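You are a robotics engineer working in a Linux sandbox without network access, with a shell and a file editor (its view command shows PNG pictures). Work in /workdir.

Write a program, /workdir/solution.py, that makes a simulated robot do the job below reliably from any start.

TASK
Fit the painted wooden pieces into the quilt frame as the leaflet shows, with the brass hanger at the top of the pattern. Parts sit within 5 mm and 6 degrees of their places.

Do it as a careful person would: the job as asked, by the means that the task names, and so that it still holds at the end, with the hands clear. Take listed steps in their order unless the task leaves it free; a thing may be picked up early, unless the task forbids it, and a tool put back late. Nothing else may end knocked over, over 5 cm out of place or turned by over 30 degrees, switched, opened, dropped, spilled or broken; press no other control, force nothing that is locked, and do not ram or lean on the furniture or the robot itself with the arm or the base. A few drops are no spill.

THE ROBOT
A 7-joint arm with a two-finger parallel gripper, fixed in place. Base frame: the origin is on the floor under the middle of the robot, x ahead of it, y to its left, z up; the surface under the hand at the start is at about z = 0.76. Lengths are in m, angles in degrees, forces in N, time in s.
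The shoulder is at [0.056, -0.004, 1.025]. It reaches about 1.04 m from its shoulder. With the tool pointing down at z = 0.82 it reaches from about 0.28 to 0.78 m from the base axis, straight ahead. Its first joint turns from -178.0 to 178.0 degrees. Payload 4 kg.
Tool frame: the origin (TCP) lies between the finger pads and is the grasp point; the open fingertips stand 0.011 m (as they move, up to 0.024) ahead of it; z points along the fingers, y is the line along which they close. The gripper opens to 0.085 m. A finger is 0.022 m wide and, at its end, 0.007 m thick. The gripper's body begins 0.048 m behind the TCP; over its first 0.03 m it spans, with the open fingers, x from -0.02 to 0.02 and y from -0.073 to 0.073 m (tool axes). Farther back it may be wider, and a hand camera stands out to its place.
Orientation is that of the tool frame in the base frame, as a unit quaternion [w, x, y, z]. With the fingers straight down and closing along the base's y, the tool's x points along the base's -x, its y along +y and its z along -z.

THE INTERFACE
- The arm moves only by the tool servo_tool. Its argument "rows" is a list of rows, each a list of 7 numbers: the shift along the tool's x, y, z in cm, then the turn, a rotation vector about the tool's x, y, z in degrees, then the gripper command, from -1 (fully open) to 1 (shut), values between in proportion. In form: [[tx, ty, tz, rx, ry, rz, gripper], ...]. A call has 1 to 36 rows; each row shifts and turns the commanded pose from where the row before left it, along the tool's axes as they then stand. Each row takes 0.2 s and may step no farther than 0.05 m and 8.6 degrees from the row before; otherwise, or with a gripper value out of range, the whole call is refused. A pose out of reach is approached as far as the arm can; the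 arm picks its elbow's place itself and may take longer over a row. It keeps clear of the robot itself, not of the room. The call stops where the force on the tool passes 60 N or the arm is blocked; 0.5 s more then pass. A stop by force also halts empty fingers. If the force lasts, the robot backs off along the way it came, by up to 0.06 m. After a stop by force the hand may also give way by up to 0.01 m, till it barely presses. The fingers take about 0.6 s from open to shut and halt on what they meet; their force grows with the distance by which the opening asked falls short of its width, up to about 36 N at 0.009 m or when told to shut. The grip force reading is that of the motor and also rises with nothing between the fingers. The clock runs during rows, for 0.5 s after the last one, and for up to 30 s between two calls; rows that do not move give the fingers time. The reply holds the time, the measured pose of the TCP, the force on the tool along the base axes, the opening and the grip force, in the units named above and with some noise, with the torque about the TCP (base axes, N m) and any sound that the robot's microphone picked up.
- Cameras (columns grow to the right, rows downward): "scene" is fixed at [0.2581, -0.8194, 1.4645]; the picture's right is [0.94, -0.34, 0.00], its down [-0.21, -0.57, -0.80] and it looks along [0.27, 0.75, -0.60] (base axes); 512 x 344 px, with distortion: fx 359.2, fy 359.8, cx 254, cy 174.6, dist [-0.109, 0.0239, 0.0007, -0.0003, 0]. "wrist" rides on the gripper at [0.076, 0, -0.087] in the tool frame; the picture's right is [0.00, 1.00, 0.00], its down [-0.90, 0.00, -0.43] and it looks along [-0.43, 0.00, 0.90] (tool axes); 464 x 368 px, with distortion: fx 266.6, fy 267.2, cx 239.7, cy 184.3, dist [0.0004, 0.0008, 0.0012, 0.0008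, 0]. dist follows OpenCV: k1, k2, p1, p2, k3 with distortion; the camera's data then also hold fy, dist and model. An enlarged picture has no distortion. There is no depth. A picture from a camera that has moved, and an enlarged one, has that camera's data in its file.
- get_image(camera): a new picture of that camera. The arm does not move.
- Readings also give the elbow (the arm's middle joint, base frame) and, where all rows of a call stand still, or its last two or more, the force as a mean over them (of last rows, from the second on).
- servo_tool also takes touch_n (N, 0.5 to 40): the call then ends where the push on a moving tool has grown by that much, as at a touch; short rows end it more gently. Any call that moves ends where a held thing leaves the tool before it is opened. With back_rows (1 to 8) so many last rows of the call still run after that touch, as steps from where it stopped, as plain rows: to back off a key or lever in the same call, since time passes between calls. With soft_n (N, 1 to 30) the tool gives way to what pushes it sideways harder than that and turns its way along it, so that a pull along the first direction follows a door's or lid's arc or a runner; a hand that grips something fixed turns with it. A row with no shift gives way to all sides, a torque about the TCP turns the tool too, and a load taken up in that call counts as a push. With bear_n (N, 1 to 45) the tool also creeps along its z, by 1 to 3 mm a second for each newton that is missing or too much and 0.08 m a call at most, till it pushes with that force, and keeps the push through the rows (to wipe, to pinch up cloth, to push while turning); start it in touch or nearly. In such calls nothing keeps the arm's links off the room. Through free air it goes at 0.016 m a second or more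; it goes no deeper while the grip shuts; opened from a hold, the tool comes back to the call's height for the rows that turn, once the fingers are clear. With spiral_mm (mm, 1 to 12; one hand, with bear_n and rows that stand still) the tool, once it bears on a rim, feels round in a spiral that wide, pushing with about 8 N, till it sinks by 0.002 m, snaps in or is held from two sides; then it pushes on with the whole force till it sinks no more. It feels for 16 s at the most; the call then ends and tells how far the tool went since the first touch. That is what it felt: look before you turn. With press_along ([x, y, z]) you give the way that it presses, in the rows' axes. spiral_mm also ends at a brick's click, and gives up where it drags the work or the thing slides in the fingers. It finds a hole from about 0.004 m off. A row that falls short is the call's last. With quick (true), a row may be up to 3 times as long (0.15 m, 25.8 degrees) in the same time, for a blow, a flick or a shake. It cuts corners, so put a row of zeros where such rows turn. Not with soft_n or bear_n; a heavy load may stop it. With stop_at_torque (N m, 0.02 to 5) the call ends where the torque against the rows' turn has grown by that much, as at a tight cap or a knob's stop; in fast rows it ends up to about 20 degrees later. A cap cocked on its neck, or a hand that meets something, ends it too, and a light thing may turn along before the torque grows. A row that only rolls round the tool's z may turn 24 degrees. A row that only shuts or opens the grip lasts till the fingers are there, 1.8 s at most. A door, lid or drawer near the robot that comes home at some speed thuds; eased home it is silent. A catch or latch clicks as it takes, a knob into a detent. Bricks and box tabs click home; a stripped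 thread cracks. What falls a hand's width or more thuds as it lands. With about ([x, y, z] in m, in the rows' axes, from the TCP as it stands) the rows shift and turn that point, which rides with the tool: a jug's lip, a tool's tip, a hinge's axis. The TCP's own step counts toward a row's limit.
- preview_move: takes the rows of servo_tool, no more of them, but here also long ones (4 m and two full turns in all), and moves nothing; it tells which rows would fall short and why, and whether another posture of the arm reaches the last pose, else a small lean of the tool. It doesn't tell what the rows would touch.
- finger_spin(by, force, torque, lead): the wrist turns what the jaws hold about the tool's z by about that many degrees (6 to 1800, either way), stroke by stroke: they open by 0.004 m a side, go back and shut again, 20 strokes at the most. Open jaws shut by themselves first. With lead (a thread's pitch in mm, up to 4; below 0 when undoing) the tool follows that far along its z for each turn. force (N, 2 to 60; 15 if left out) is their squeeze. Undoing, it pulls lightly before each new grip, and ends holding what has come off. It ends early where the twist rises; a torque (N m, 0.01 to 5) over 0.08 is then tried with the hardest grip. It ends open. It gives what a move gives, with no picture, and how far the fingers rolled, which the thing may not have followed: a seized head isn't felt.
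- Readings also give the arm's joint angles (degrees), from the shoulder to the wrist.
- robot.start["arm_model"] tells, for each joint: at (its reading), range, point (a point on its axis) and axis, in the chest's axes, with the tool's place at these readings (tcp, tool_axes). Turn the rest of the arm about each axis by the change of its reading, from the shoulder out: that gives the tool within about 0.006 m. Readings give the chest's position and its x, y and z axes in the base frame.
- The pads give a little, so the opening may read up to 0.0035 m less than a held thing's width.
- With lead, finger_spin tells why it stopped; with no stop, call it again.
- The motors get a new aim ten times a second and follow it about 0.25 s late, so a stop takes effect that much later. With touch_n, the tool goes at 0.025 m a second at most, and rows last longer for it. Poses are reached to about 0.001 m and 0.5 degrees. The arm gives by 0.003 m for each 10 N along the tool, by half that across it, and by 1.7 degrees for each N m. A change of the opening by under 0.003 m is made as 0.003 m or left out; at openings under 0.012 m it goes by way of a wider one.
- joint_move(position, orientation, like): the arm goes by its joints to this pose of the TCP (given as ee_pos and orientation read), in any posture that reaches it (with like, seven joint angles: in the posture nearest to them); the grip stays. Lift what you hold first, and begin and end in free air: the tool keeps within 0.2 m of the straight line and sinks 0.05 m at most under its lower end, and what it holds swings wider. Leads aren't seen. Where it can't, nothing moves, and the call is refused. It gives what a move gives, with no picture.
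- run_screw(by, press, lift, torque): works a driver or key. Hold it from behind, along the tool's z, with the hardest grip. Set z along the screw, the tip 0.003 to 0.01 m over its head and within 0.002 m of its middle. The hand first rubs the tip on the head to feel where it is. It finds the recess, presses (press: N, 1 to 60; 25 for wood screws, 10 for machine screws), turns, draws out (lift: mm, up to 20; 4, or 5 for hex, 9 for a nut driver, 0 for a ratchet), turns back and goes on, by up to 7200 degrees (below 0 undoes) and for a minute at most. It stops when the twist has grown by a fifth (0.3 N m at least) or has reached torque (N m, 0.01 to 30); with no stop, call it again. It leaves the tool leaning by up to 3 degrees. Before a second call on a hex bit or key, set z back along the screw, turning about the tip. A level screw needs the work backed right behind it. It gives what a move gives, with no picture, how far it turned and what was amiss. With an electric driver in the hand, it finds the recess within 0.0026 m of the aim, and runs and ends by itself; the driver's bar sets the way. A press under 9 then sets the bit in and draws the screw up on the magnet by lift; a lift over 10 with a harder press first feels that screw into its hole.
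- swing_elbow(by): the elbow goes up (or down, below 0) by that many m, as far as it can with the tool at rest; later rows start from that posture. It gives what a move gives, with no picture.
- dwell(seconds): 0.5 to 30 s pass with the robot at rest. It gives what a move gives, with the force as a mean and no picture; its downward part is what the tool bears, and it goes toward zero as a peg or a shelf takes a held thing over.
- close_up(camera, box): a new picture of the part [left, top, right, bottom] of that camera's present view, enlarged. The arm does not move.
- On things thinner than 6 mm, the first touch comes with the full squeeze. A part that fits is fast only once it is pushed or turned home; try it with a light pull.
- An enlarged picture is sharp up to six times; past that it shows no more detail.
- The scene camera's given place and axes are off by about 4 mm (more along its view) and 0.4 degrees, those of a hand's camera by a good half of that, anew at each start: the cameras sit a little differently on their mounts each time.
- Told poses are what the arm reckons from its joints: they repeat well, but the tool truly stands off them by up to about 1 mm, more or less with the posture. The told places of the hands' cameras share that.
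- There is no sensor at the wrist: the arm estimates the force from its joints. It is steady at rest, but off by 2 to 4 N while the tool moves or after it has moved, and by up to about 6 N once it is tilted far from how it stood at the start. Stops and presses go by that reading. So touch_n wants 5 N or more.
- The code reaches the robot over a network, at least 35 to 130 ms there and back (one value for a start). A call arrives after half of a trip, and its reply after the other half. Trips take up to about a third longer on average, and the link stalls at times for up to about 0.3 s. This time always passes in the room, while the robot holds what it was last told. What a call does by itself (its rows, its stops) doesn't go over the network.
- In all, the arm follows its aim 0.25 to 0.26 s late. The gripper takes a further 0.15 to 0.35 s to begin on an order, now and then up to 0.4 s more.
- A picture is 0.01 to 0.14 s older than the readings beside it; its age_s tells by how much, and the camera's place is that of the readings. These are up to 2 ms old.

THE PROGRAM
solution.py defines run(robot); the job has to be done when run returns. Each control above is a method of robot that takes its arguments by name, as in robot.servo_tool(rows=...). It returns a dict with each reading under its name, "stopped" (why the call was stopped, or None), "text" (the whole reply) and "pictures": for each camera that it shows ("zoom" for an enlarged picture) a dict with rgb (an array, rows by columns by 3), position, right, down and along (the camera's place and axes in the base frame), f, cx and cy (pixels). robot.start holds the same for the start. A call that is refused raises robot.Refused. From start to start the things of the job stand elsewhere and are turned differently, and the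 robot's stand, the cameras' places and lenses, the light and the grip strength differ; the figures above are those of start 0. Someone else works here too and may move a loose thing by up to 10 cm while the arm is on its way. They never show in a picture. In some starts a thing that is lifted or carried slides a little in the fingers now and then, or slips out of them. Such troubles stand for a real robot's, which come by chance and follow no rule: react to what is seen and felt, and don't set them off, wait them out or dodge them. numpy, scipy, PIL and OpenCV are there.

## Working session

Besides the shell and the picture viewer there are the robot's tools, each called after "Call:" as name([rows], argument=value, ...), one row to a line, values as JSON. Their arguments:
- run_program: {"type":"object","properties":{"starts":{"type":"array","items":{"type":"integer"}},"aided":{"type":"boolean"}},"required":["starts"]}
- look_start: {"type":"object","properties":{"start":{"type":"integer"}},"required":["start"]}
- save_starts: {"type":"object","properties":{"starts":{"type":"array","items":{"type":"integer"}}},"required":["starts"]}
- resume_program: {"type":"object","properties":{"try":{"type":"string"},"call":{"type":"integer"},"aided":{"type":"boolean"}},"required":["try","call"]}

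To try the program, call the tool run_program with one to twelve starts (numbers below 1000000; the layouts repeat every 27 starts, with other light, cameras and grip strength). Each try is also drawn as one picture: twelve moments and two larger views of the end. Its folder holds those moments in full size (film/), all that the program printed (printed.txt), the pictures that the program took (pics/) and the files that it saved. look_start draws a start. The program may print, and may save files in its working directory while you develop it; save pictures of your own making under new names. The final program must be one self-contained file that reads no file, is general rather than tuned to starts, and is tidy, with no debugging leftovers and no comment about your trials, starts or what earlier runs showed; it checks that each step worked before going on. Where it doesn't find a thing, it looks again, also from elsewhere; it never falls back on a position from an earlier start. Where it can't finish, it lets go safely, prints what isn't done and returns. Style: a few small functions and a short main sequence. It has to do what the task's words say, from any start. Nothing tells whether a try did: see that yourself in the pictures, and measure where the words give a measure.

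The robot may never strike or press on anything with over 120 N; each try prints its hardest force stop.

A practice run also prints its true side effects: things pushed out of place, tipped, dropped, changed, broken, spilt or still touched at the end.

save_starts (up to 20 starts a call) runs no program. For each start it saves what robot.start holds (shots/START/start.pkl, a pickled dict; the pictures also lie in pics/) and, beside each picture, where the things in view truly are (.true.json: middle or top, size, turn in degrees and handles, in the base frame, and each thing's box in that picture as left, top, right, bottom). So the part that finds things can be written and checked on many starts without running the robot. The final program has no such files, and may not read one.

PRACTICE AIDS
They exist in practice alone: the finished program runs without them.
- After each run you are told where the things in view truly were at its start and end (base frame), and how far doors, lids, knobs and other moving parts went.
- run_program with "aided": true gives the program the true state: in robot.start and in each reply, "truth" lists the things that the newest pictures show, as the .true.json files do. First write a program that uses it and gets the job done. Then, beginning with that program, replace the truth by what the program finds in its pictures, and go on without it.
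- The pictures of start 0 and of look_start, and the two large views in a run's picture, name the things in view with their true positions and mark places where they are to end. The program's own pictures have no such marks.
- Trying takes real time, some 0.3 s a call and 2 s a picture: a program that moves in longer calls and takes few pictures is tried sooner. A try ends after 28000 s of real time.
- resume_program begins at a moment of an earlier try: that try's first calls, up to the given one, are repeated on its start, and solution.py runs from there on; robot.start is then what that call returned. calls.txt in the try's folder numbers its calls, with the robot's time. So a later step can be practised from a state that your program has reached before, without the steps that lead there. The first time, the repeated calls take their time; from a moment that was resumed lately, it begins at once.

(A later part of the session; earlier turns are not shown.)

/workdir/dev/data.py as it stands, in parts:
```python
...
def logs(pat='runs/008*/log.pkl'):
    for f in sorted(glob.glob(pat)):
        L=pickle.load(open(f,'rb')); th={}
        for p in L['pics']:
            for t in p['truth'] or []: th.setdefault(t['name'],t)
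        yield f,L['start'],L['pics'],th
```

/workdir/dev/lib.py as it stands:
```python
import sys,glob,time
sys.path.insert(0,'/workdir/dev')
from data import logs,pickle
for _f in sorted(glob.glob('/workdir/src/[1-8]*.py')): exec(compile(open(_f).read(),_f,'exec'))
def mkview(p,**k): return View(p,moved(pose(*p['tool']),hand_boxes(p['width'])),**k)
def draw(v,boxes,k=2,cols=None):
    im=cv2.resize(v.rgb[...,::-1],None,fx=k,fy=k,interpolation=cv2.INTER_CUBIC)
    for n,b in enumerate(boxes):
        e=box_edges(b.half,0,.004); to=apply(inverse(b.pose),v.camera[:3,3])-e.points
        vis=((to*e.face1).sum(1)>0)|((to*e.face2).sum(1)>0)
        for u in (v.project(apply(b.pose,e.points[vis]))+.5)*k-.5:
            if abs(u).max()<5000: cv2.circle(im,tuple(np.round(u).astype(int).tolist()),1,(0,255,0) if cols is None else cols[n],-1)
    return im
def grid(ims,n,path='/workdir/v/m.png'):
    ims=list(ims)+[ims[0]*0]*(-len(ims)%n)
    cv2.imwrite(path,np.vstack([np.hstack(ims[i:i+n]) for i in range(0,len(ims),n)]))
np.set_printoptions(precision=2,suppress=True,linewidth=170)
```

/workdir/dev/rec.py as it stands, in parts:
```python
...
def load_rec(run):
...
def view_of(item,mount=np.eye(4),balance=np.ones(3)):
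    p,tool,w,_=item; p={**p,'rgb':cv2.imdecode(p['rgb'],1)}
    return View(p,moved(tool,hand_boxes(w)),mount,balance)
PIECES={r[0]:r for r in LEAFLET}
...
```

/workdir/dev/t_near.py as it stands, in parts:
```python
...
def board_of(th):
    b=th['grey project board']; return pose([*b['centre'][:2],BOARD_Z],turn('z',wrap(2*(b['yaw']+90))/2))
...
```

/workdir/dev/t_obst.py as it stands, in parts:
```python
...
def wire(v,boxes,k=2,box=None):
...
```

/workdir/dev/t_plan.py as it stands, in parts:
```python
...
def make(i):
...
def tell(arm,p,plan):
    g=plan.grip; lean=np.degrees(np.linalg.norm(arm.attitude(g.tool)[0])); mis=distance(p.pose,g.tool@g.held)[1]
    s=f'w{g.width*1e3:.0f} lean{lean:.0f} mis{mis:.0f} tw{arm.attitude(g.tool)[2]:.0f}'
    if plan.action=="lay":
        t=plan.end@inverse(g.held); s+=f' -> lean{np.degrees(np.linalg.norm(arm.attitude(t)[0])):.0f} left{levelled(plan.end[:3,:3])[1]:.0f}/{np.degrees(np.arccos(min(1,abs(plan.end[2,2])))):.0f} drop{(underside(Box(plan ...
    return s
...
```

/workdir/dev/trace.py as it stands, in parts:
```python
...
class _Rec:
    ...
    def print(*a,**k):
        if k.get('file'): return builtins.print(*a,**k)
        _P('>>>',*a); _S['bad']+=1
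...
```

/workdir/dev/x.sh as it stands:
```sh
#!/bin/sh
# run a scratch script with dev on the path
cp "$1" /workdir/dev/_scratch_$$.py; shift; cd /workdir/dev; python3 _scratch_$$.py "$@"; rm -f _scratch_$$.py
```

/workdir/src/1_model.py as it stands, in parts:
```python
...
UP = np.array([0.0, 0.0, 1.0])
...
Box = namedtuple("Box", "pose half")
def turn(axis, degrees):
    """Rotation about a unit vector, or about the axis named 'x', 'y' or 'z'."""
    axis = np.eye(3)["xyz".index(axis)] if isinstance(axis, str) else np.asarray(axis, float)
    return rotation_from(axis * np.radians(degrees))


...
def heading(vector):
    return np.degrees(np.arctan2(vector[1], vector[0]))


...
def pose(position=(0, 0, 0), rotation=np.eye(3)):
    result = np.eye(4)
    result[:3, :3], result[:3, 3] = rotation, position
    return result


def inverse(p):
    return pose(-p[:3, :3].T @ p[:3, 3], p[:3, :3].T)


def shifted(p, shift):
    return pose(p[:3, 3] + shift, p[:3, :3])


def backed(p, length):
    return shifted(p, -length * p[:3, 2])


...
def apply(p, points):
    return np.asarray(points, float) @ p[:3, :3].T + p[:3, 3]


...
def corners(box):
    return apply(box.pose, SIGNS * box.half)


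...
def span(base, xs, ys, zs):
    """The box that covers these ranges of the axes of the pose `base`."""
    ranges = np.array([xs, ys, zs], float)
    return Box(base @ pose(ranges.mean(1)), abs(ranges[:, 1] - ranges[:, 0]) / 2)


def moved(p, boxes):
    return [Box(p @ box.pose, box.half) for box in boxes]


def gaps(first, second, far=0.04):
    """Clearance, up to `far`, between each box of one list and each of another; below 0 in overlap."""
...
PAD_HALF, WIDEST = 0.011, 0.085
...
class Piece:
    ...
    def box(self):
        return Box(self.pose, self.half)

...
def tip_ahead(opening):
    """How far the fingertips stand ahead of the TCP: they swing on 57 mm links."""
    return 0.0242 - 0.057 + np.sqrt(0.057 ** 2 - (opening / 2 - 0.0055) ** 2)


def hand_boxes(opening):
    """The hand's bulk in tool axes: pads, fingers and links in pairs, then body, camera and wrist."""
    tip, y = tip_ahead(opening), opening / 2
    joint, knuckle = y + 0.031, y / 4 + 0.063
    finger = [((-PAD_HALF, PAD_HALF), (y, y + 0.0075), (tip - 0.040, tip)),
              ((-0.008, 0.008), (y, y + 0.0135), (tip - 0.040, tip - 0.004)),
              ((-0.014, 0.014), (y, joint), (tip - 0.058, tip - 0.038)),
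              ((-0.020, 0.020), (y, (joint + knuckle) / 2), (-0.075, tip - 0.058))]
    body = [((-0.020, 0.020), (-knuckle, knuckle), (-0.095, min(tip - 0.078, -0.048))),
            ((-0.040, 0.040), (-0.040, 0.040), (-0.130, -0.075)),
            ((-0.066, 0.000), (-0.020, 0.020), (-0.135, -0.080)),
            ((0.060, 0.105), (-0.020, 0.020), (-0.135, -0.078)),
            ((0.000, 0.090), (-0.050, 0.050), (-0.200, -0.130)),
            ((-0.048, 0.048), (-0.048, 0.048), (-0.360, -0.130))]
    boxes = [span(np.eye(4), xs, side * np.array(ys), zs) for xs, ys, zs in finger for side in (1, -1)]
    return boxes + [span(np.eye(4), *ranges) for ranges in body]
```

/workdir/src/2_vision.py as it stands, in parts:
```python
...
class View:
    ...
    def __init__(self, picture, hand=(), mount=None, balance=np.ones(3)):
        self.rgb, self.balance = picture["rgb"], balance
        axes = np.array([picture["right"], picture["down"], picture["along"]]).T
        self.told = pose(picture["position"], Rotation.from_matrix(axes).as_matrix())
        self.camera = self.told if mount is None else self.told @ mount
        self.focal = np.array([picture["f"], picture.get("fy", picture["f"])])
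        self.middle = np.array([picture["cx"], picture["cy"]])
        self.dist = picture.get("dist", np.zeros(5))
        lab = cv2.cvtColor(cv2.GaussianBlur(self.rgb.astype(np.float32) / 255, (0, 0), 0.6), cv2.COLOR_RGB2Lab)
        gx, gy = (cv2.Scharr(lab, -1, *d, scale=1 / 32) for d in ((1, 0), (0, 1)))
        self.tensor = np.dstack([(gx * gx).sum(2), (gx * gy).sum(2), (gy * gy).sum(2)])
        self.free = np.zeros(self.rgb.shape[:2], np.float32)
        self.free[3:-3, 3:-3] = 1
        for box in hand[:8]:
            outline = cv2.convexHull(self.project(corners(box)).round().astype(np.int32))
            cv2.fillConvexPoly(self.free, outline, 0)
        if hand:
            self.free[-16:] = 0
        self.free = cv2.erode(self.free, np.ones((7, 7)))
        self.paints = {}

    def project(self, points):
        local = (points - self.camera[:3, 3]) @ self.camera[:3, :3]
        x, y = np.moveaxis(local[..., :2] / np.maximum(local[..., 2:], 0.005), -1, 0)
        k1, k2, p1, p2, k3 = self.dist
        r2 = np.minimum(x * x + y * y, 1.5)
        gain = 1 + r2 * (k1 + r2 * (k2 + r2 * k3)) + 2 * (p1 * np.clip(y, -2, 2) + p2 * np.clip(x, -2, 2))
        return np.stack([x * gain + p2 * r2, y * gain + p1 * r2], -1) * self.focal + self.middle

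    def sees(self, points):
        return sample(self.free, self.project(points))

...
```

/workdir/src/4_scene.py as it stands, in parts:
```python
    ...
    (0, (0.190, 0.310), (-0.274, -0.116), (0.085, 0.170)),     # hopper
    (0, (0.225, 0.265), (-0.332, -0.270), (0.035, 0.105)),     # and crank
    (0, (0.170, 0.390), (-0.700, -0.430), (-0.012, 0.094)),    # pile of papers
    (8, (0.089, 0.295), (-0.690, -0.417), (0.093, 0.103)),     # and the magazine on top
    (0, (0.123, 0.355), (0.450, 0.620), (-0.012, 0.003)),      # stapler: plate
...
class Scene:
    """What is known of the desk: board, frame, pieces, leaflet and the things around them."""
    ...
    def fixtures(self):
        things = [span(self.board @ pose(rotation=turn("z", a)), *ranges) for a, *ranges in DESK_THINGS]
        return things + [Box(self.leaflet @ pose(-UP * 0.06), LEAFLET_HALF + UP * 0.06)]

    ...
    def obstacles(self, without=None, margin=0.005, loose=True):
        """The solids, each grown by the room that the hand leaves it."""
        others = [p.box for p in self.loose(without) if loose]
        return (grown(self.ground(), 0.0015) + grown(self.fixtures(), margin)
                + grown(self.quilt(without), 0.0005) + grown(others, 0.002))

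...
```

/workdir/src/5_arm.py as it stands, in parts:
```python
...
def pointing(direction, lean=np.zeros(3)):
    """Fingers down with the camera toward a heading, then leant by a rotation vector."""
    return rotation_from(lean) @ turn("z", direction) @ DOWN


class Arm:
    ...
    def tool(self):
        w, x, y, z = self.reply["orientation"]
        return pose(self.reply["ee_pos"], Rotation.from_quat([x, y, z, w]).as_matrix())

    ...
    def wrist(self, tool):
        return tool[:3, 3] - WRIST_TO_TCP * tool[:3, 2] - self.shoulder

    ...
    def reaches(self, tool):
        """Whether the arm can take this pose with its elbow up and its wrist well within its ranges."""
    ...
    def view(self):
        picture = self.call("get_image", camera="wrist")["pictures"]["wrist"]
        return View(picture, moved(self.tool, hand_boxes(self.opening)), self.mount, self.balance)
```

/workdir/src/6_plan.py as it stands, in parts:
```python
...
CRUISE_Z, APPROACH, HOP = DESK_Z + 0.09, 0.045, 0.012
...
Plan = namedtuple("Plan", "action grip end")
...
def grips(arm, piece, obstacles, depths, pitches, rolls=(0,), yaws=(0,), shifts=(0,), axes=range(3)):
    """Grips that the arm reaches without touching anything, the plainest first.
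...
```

View /workdir/v/m.png

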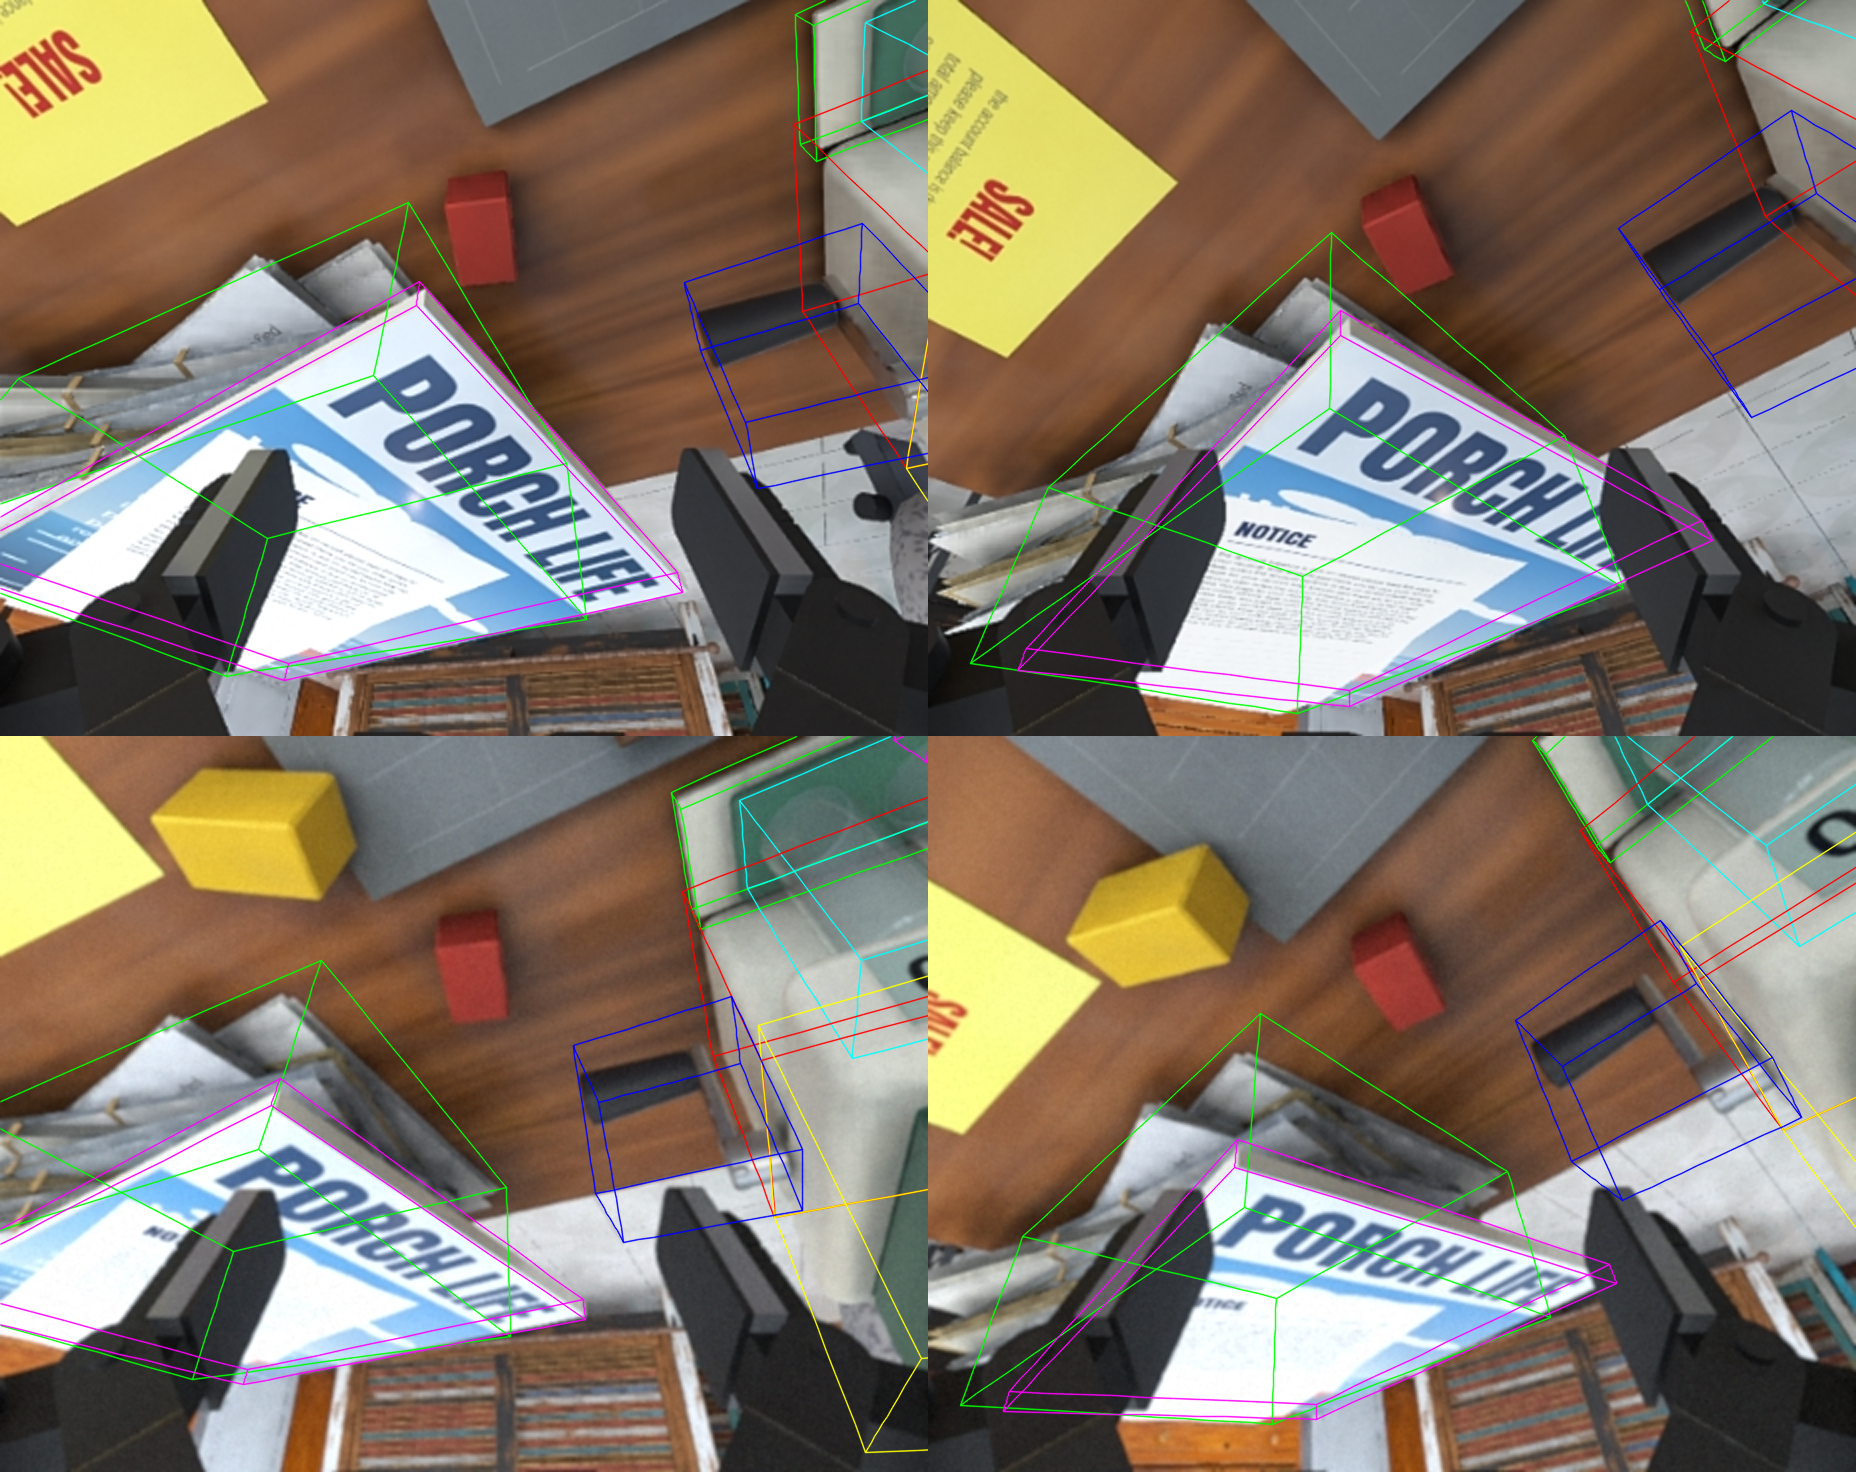

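```bash
cd /workdir && cat > dev/t_why.py <<'E'
from t_plan import *
k=int(sys.argv[1])
for i in map(int,sys.argv[2:]):
    arm,sc=make(i); p=sc.pieces[k]
    for q in sc.pieces[:k]: q.pose=sc.frame@q.place; q.seated=True
    top=abs(p.pose[2,:3]).argmax(); Bi=inverse(sc.board)
    print('layout',i,'at',apply(Bi,p.pose[:3,3])*1e3,'axes',(Bi@p.pose)[:3,:3].T.round(2).tolist(),'out',heading(Bi[:3,:3]@(p.pose[:3,3]-arm.shoulder)).round(),'r',np.linalg.norm((p.pose[:3,3]-arm.shoulder)[:2]).round(3))
    res=[]
    for d in (.016,.008):
      for g in grips(arm,p,sc.obstacles(p,-.03),[d],[0]+[w*a for a in (8,16,25,35,45,55,62) for w in(1,-1)],(0,6,-6,12,-12,18,-18),(0,15,-15,30,-30),(0,)):
        way=[g.tool,shifted(g.tool,UP*HOP),backed(g.tool,APPROACH/2),backed(g.tool,APPROACH)]
        G=gaps([b for t in way for b in moved(t,hand_boxes(g.opening))],sc.fixtures()); j=np.unravel_index(G.argmin(),G.shape)
        res.append((G.min(),divmod(j[0],14),j[1],g,d))
    res.sort(key=lambda r:-r[0]); print(len(res))
    for c,h,f,g,d in res[:5]: print('  ',round(c*1e3,1),np.array(h),f,d,tell(arm,p,Plan('',g,None)),'z',(Bi[:3,:3]@g.tool[:3,2]),'x',(Bi[:3,:3]@g.tool[:3,0]))
E
cd dev && python3 t_why.py 12 5 20 23 13 17; python3 t_why.py 11 3 6
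```

```text
layout 5 at [ 201.36 -379.2     0.85] axes [[-0.22, 0.97, 0.0], [-0.0, -0.0, 1.0], [0.97, 0.22, 0.0]] out -24.0 r 0.861
161
   -5.0 [0 9] 7 0.016 w26 lean48 mis35 tw9 z [ 0.74  0.   -0.67] x [ 0.61 -0.42  0.67]
   -7.1 [0 6] 6 0.016 w26 lean55 mis6 tw54 z [ 0.81  0.13 -0.57] x [0.54 0.21 0.81]
   -7.3 [1 8] 7 0.008 w26 lean55 mis6 tw54 z [ 0.81  0.13 -0.57] x [0.54 0.21 0.81]
   -7.4 [0 5] 5 0.008 w40 lean35 mis31 tw-28 z [ 0.45 -0.36 -0.81] x [ 0.51 -0.64  0.57]
   -7.8 [0 5] 5 0.016 w40 lean45 mis30 tw-30 z [ 0.48 -0.52 -0.71] x [ 0.48 -0.52  0.71]
layout 20 at [ 190.59 -403.15    0.85] axes [[0.97, -0.26, 0.0], [0.0, 0.0, 1.0], [-0.26, -0.97, 0.0]] out -25.0 r 0.808
217
   3.8 [0 8] 5 0.016 w26 lean39 mis35 tw-64 z [ 0.39 -0.49 -0.78] x [ 0.04 -0.84  0.55]
   3.8 [0 8] 5 0.016 w26 lean39 mis35 tw116 z [ 0.39 -0.49 -0.78] x [-0.04  0.84 -0.55]
   1.4 [0 8] 5 0.008 w26 lean28 mis32 tw-58 z [ 0.29 -0.36 -0.89] x [ 0.15 -0.9   0.41]
   1.4 [0 8] 5 0.008 w26 lean28 mis32 tw122 z [ 0.29 -0.36 -0.89] x [-0.15  0.9  -0.41]
   -0.3 [0 0] 6 0.016 w40 lean45 mis31 tw-28 z [ 0.45 -0.55 -0.7 ] x [ 0.55 -0.45  0.7 ]
layout 23 at [ 197.42 -360.63    0.85] axes [[-0.28, -0.96, 0.0], [0.0, -0.0, 1.0], [-0.96, 0.28, 0.0]] out -25.0 r 0.847
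132
   3.3 [0 9] 7 0.016 w26 lean48 mis18 tw11 z [ 0.74  0.02 -0.67] x [ 0.62 -0.4   0.67]
   1.4 [0 8] 4 0.016 w26 lean35 mis15 tw-8 z [ 0.49 -0.3  -0.82] x [ 0.7  -0.42  0.57]
   0.5 [0 9] 7 0.016 w26 lean39 mis23 tw-6 z [ 0.62 -0.08 -0.78] x [ 0.61 -0.57  0.55]
   0.4 [1 6] 7 0.008 w26 lean35 mis15 tw-8 z [ 0.49 -0.3  -0.82] x [ 0.7  -0.42  0.57]
   -1.4 [0 9] 7 0.016 w26 lean30 mis35 tw-22 z [ 0.5  -0.11 -0.86] x [ 0.54 -0.74  0.4 ]
layout 13 at [ 186.09 -404.81    0.85] axes [[-0.09, -1.0, 0.0], [0.0, -0.0, 1.0], [-1.0, 0.09, 0.0]] out -23.0 r 0.799
309
   8.5 [2 8] 4 0.016 w40 lean46 mis32 tw-59 z [ 0.43 -0.58 -0.69] x [ 0.17 -0.7   0.69]
   3.6 [0 8] 5 0.008 w40 lean35 mis31 tw-54 z [ 0.32 -0.48 -0.81] x [ 0.29 -0.77  0.57]
   3.6 [0 8] 5 0.008 w40 lean35 mis31 tw126 z [ 0.32 -0.48 -0.81] x [-0.29  0.77 -0.57]
   2.3 [0 9] 7 0.016 w40 lean35 mis31 tw-54 z [ 0.32 -0.48 -0.81] x [ 0.29 -0.77  0.57]
   2.3 [0 9] 7 0.016 w40 lean35 mis31 tw126 z [ 0.32 -0.48 -0.81] x [-0.29  0.77 -0.57]
layout 17 at [ 183.66 -369.83    0.85] axes [[1.0, 0.09, 0.0], [-0.0, 0.0, 1.0], [0.09, -1.0, 0.0]] out -24.0 r 0.807
217
   8.9 [0 9] 7 0.016 w40 lean46 mis19 tw20 z [ 0.72  0.02 -0.69] x [ 0.67 -0.27  0.69]
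   7.0 [0 7] 5 0.008 w26 lean28 mis32 tw-35 z [ 0.4  -0.24 -0.89] x [ 0.45 -0.79  0.41]
   1.8 [3 8] 4 0.008 w26 lean28 mis19 tw-53 z [ 0.32 -0.33 -0.89] x [ 0.23 -0.88  0.41]
   1.8 [3 8] 4 0.008 w26 lean28 mis19 tw127 z [ 0.32 -0.33 -0.89] x [-0.23  0.88 -0.41]
   1.7 [0 8] 5 0.008 w26 lean20 mis19 tw-49 z [ 0.28 -0.19 -0.94] x [ 0.27 -0.92  0.27]
layout 3 at [182.12 339.2    0.85] axes [[0.05, 1.0, 0.0], [-0.0, 0.0, 1.0], [1.0, -0.05, 0.0]] out 18.0 r 0.81
225
   14.2 [0 0] 10 0.008 w26 lean56 mis32 tw-65 z [ 0.62 -0.55 -0.56] x [ 0.57 -0.17  0.8 ]
   13.8 [0 0] 10 0.008 w26 lean63 mis32 tw-65 z [ 0.69 -0.56 -0.46] x [ 0.49 -0.1   0.86]
   12.9 [0 0] 10 0.008 w26 lean55 mis31 tw-67 z [ 0.65 -0.5  -0.57] x [ 0.53 -0.24  0.81]
   12.1 [0 0] 10 0.008 w26 lean62 mis31 tw-68 z [ 0.71 -0.52 -0.47] x [ 0.44 -0.18  0.88]
   11.0 [0 0] 10 0.008 w26 lean55 mis30 tw-70 z [ 0.69 -0.45 -0.57] x [ 0.48 -0.31  0.82]
layout 6 at [185.81 342.45   0.85] axes [[1.0, 0.07, 0.0], [-0.0, 0.0, 1.0], [0.07, -1.0, 0.0]] out 25.0 r 0.826
226
   22.7 [0 0] 10 0.008 w31 lean55 mis31 tw-66 z [ 0.71 -0.41 -0.57] x [ 0.55 -0.17  0.81]
   21.9 [0 0] 10 0.008 w31 lean62 mis31 tw-67 z [ 0.77 -0.43 -0.47] x [ 0.46 -0.12  0.88]
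   20.8 [0 0] 10 0.008 w31 lean55 mis30 tw-69 z [ 0.74 -0.36 -0.57] x [ 0.52 -0.25  0.82]
   20.0 [0 0] 10 0.008 w31 lean45 mis31 tw-64 z [ 0.6  -0.38 -0.7 ] x [ 0.67 -0.24  0.7 ]
   20.0 [0 1] 10 0.008 w31 lean45 mis31 tw116 z [ 0.6  -0.38 -0.7 ] x [-0.67  0.24 -0.7 ]
```

```bash
cd /workdir && cat > /tmp/a.py <<'E'
from t_plan import *
for k,i in ((12,5),(12,20),(12,23),(12,13),(12,17),(11,3),(11,6)):
    arm,sc=make(i); p=sc.pieces[k]; Bi=inverse(sc.board); t0=time.time()
    outward=heading(p.pose[:3,3]-arm.shoulder); hand=hand_boxes(0); top=np.array([*p.pose[:2,3],corners(p.box)[:,2].max()])
    T=[];K=[]
    for lean,aside,twist in itertools.product(range(10,70,7),range(-75,76,15),range(-135,136,15)):
        R=pointing(outward+twist,turn('z',outward+aside)@np.radians([0,-lean,0]))
        tips=np.vstack([corners(b) for b in moved(pose(rotation=R),hand[:2])])
        tool=pose(top-tips[tips[:,2]<tips[:,2].min()+.002].mean(0),R)
        if arm.reaches(tool) and arm.reaches(backed(tool,APPROACH)): T.append(tool);K.append((lean,aside,twist))
    G=gaps([b for t in T for d in (0,APPROACH) for b in moved(backed(t,d),hand)],sc.fixtures()).reshape(len(T),2,14,-1)
    c=G.min((1,2,3)); print(i,len(T),round(time.time()-t0,1))
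    for j in np.argsort(-c)[:4]: print('   ',K[j],round(c[j]*1e3,1),np.array(np.unravel_index(G[j].argmin(),G[j].shape)))
E
dev/x.sh /tmp/a.py
```

```text
5 329 0.3
    (38, -15, -75) 3.6 [0 7 7]
    (31, -15, -60) 1.1 [0 8 5]
    (31, 0, -45) 1.1 [0 9 7]
    (31, 0, 135) 1.1 [0 9 7]
20 597 0.4
    (45, -30, -45) 7.1 [0 8 5]
    (45, -30, 135) 7.1 [0 8 5]
    (45, -30, -30) 5.5 [0 6 7]
    (38, -30, 135) 4.1 [0 8 7]
23 398 0.3
    (38, 15, -90) 9.8 [ 0 11  7]
    (31, 0, -75) 7.1 [0 7 7]
    (38, 15, -75) 7.0 [ 0 11  7]
    (38, 15, 105) 6.8 [ 0 10  7]
13 675 0.4
    (45, -30, 120) 7.7 [0 6 7]
    (45, -30, -60) 7.7 [0 7 7]
    (45, -30, -45) 7.6 [0 0 6]
    (45, -30, 135) 7.6 [0 1 6]
17 603 0.4
    (31, 0, -45) 11.4 [0 9 7]
    (31, 0, 135) 11.4 [0 9 7]
    (31, 0, 120) 11.4 [0 9 7]
    (31, 0, -60) 11.4 [0 9 7]
3 574 0.3
    (24, 15, 90) 20.2 [ 0  1 10]
    (24, 15, -90) 20.2 [ 0  0 10]
    (31, 15, -90) 19.7 [ 0  0 10]
    (31, 15, 90) 19.7 [ 0  1 10]
6 442 0.3
    (24, 15, -90) 28.4 [ 0  0 10]
    (24, 15, 90) 28.4 [ 0  1 10]
    (31, 15, -90) 28.2 [ 0  0 10]
    (31, 15, 90) 28.2 [ 0  1 10]
```

```bash
cd /workdir && python3 - <<'E'
import re
s=open('src/1_model.py').read()
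a=s.index('def hand_boxes'); 
s=s[:a]+'''def hand_boxes(opening):
    """The hand's bulk in tool axes: the fingers' parts in pairs from the pads on, then body, camera and wrist."""
    tip, y, fixed = tip_ahead(opening), opening / 2, np.eye(4)
    spread = np.degrees(np.arcsin((y - 0.0055) / 0.057))
    inner, outer = pose((0, 0.0132, -0.0775), turn("x", -spread)), pose((0, 0.0306, -0.0835), turn("x", 40 - spread))
    finger = [span(fixed, (-PAD_HALF, PAD_HALF), (y, y + 0.0075), (tip - 0.040, tip)),
              span(fixed, (-0.008, 0.008), (y, y + 0.0135), (tip - 0.040, tip - 0.004)),
              span(fixed, (-0.014, 0.014), (y, y + 0.031), (tip - 0.058, tip - 0.038)),
              span(inner, (-0.020, 0.020), (-0.007, 0.007), (0, 0.063)),
              span(outer, (-0.014, 0.014), (0.018, 0.043), (-0.011, 0.050))]
    body = [((-0.020, 0.020), (-0.044, 0.044), (-0.095, -0.060)),
            ((-0.039, 0.039), (-0.026, 0.026), (-0.130, -0.075)),
            ((-0.028, 0.028), (-0.040, 0.040), (-0.130, -0.075)),
            ((-0.066, 0.000), (-0.020, 0.020), (-0.135, -0.080)),
            ((0.060, 0.105), (-0.020, 0.020), (-0.135, -0.078)),
            ((0.000, 0.090), (-0.050, 0.050), (-0.200, -0.130)),
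            ((-0.048, 0.048), (-0.048, 0.048), (-0.360, -0.130))]
    pairs = [Box(side @ box.pose, box.half) for box in finger for side in (fixed, np.diag([-1, -1, 1, 1]))]
    return pairs + [span(fixed, *ranges) for ranges in body]


'''
open('src/1_model.py','w').write(s)
E
sed -i 's/for box in hand\[:8\]:/for box in hand:/' src/2_vision.py
sed -i 's/View(picture, moved(self.tool, hand_boxes(self.opening)),/View(picture, moved(self.tool, hand_boxes(self.opening)[:10]),/' src/5_arm.py
sed -i 's/hand_boxes(p\[.width.\]))/hand_boxes(p["width"])[:10])/' dev/lib.py; sed -i 's/hand_boxes(w))/hand_boxes(w)[:10])/' dev/rec.py
cat > /tmp/a.py <<'E'
from t_obst import *
from rec import *
start,rec,P=load_rec('016_start1'); ims=[]
for c in (31,36,42):
    it=P[c]; v=view_of(it); ims.append(wire(v,moved(it[1],hand_boxes(it[2])[:10])[::2],1.6))
    ims[-1][cv2.resize(v.free,ims[-1].shape[1::-1])<.5]+=np.uint8(25)
grid(ims,3)
E
dev/x.sh /tmp/a.py
```

```text
Traceback (most recent call last):
  File "/workdir/dev/_scratch_4206.py", line 5, in <module>
    it=P[c]; v=view_of(it); ims.append(wire(v,moved(it[1],hand_boxes(it[2])[:10])[::2],1.6))
       ~^^^
KeyError: 36
```

View /workdir/v/m.png

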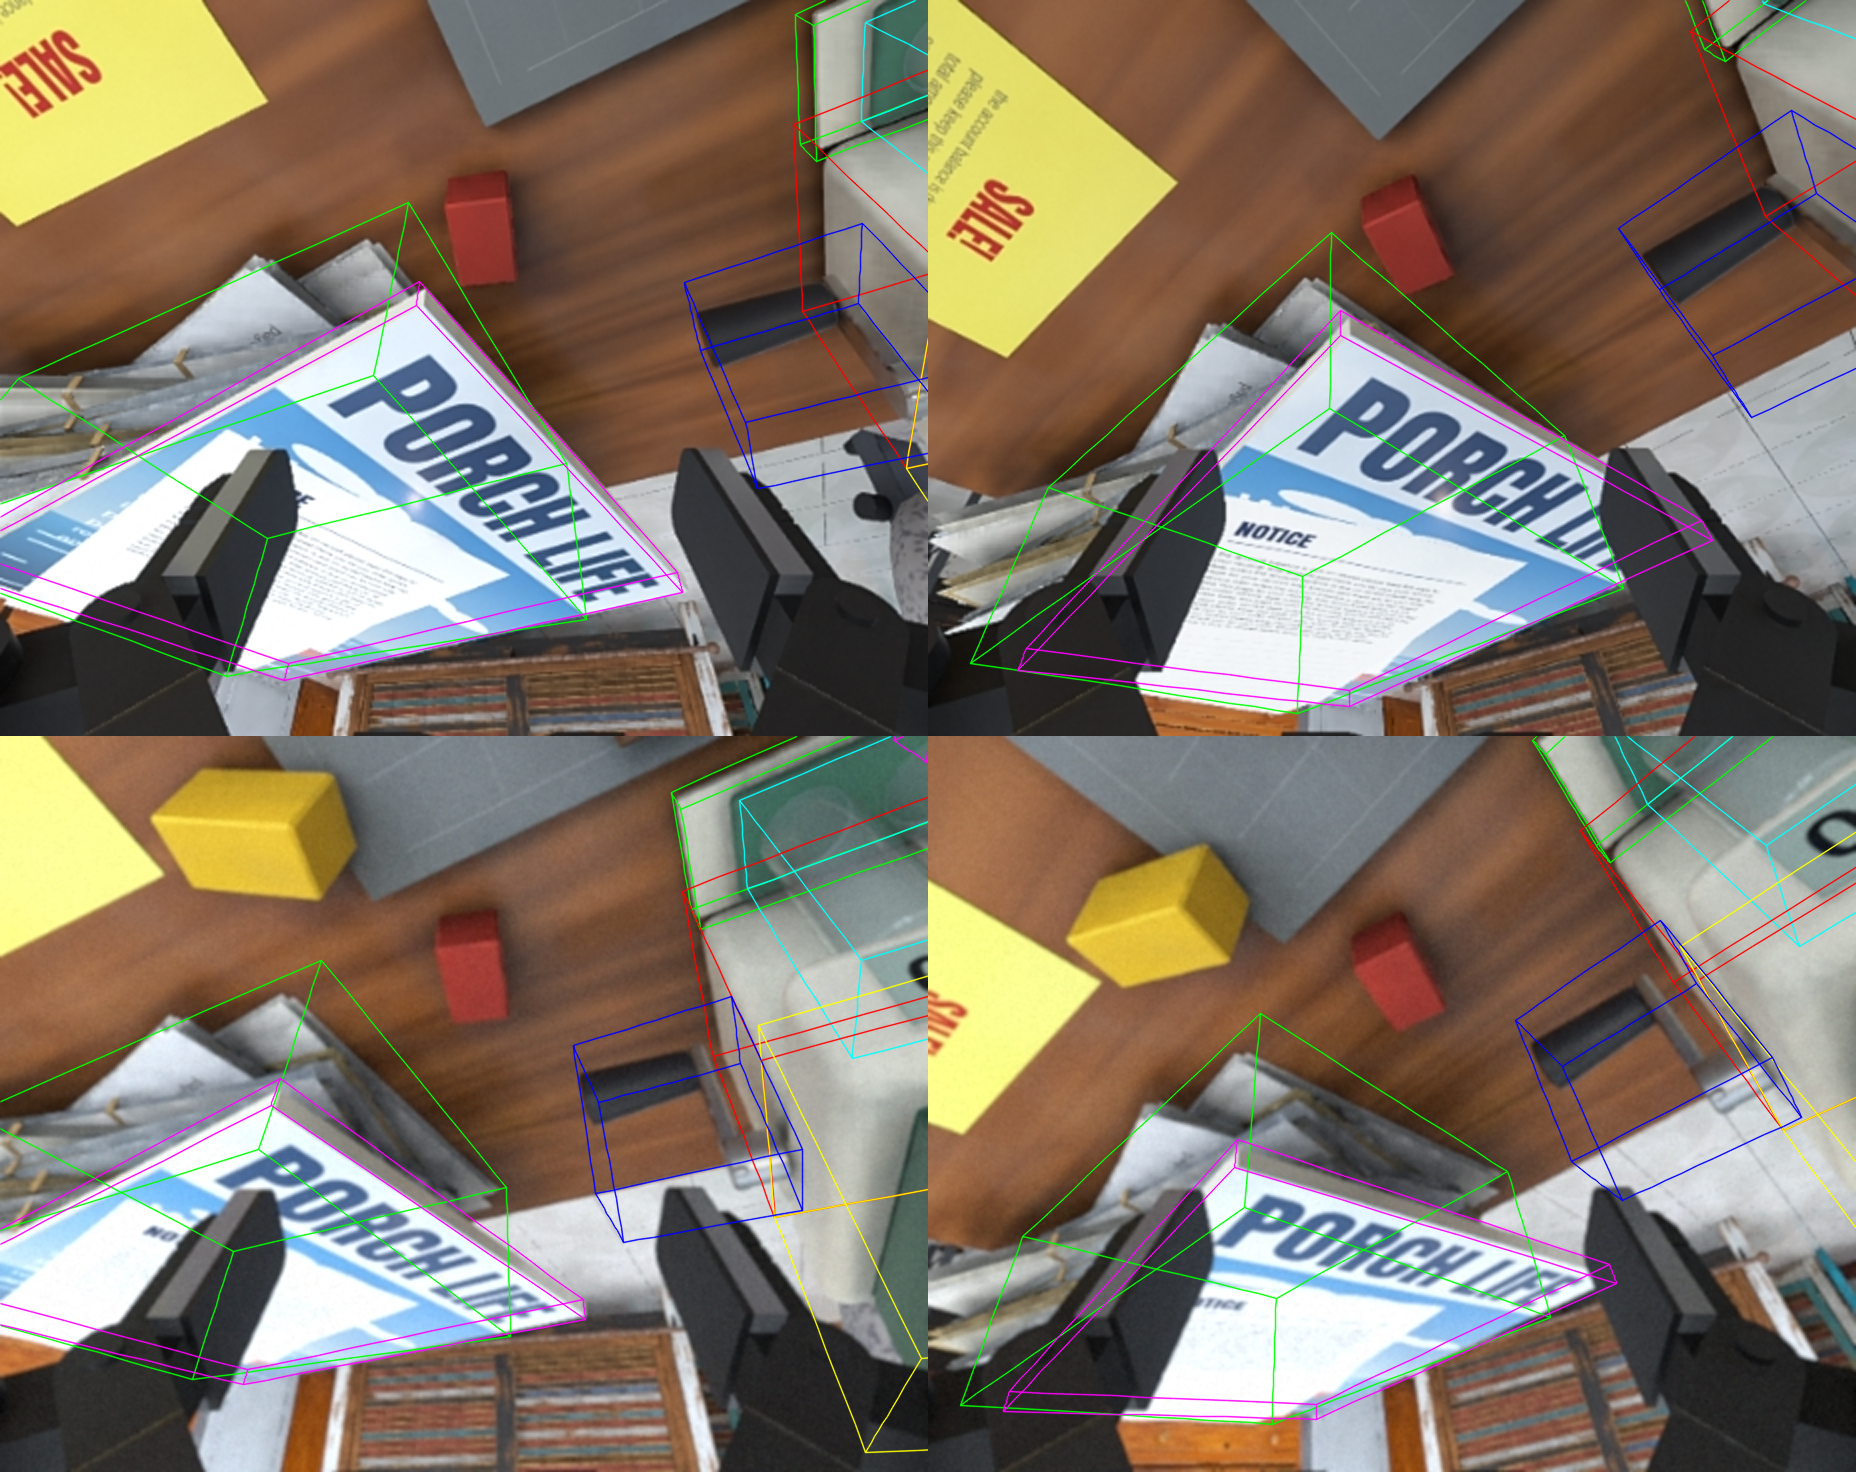

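```bash
cd /workdir && sed -i 's/for c in (31,36,42):/for c in (31,35,42):/' /tmp/a.py && dev/x.sh /tmp/a.py && echo ok
```

```text
ok
```

View /workdir/v/m.png

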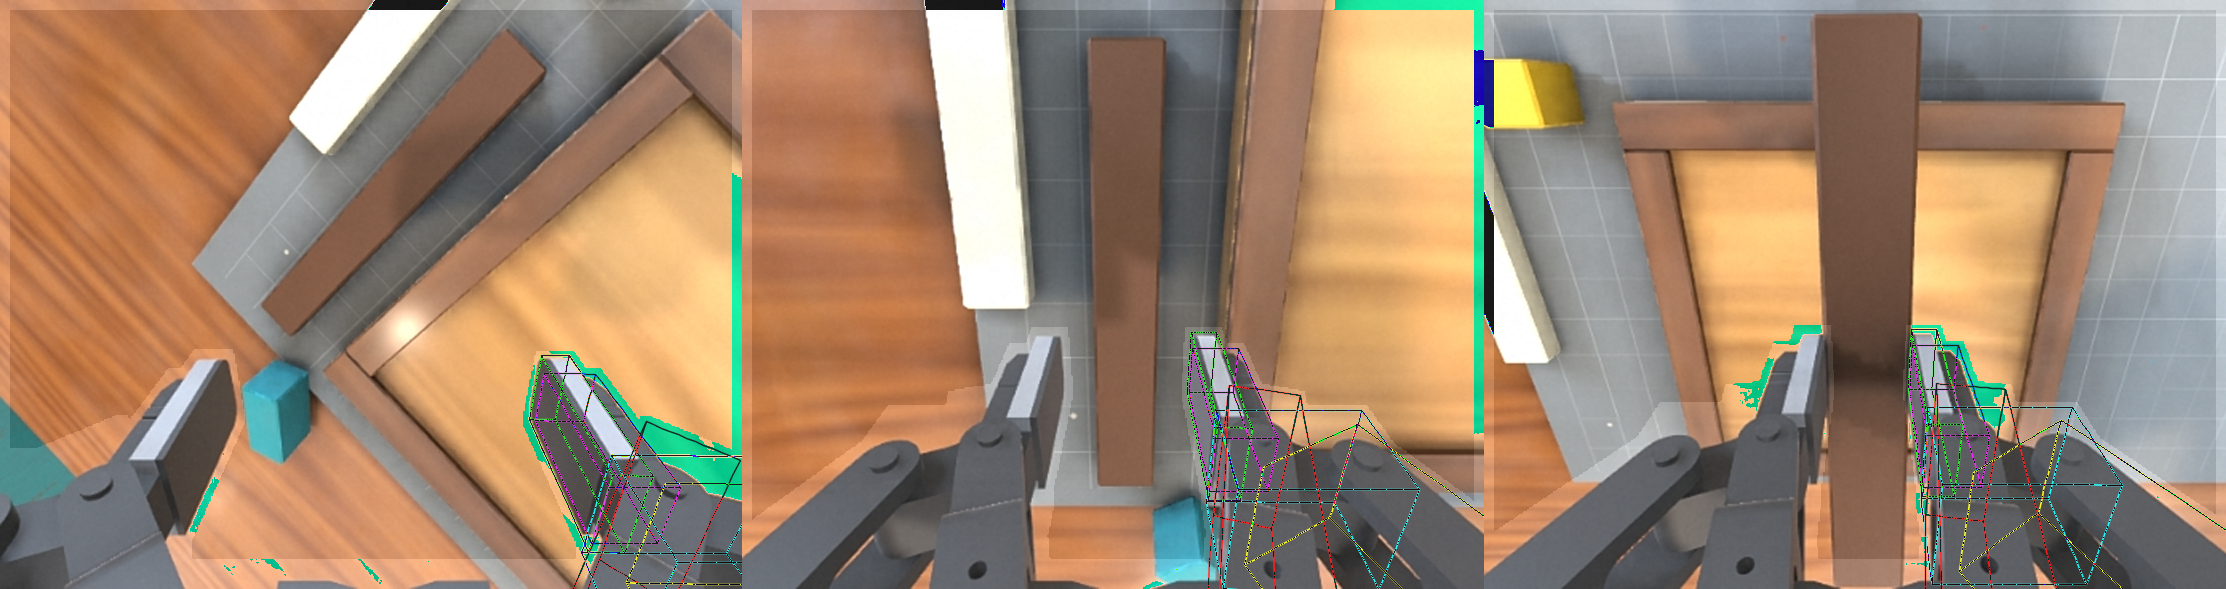

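```bash
cd /workdir && python3 - <<'E'
s=open('src/4_scene.py').read()
s=s.replace('''    (0, (0.225, 0.265), (-0.332, -0.270), (0.035, 0.105)),     # and crank
    (0, (0.170, 0.390), (-0.700, -0.430), (-0.012, 0.094)),    # pile of papers
''','''    (0, (0.234, 0.260), (-0.292, -0.270), (0.020, 0.102)),     # crank
    (0, (0.237, 0.257), (-0.332, -0.270), (0.020, 0.040)),     # and its handle
    (0, (0.177, 0.390), (-0.700, -0.434), (-0.012, 0.094)),    # pile of papers
''')
open('src/4_scene.py','w').write(s)
E
cat > /tmp/a.py <<'E'
from t_obst import *
from rec import *
ims=[];seen=[]
def add(v,B):
    c=apply(B,[.24,-.32,.05]); e=apply(inverse(B),v.camera[:3,3])
    if v.sees(c[None])[0]<.5 or e[1]>-.2 or any(np.linalg.norm(e-s)<.09 for s in seen): return
    seen.append(e); u=v.project(c); k=4; im=wire(v,Scene(B).fixtures()[3:9],k); r=int(.085*267/np.linalg.norm(c-v.camera[:3,3])*k)
    im=cv2.resize(cv2.getRectSubPix(im,(2*r,2*r),tuple((u*k).tolist())),(450,450),interpolation=cv2.INTER_AREA); ims.append(im); print(e)
for f,s,L,th in logs('/workdir/runs/008*/log.pkl'):
    for p in L: add(mkview(p),board_of(th))
for run in ('015','016_start1','016_start8'):
    start,rec,P=load_rec(run)
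    for c,it in P.items():
        if 'grey project board' in it[3]: add(view_of(it),board_of(it[3]))
grid(ims[:8],4)
E
dev/x.sh /tmp/a.py && echo ok
```

```text
[-0.   -0.3   0.35]
[-0.2  -0.32  0.35]
[ 0.06 -0.34  0.24]
[-0.05 -0.23  0.24]
[-0.05 -0.33  0.2 ]
[ 0.13 -0.36  0.34]
[ 0.11 -0.48  0.21]
ok
```

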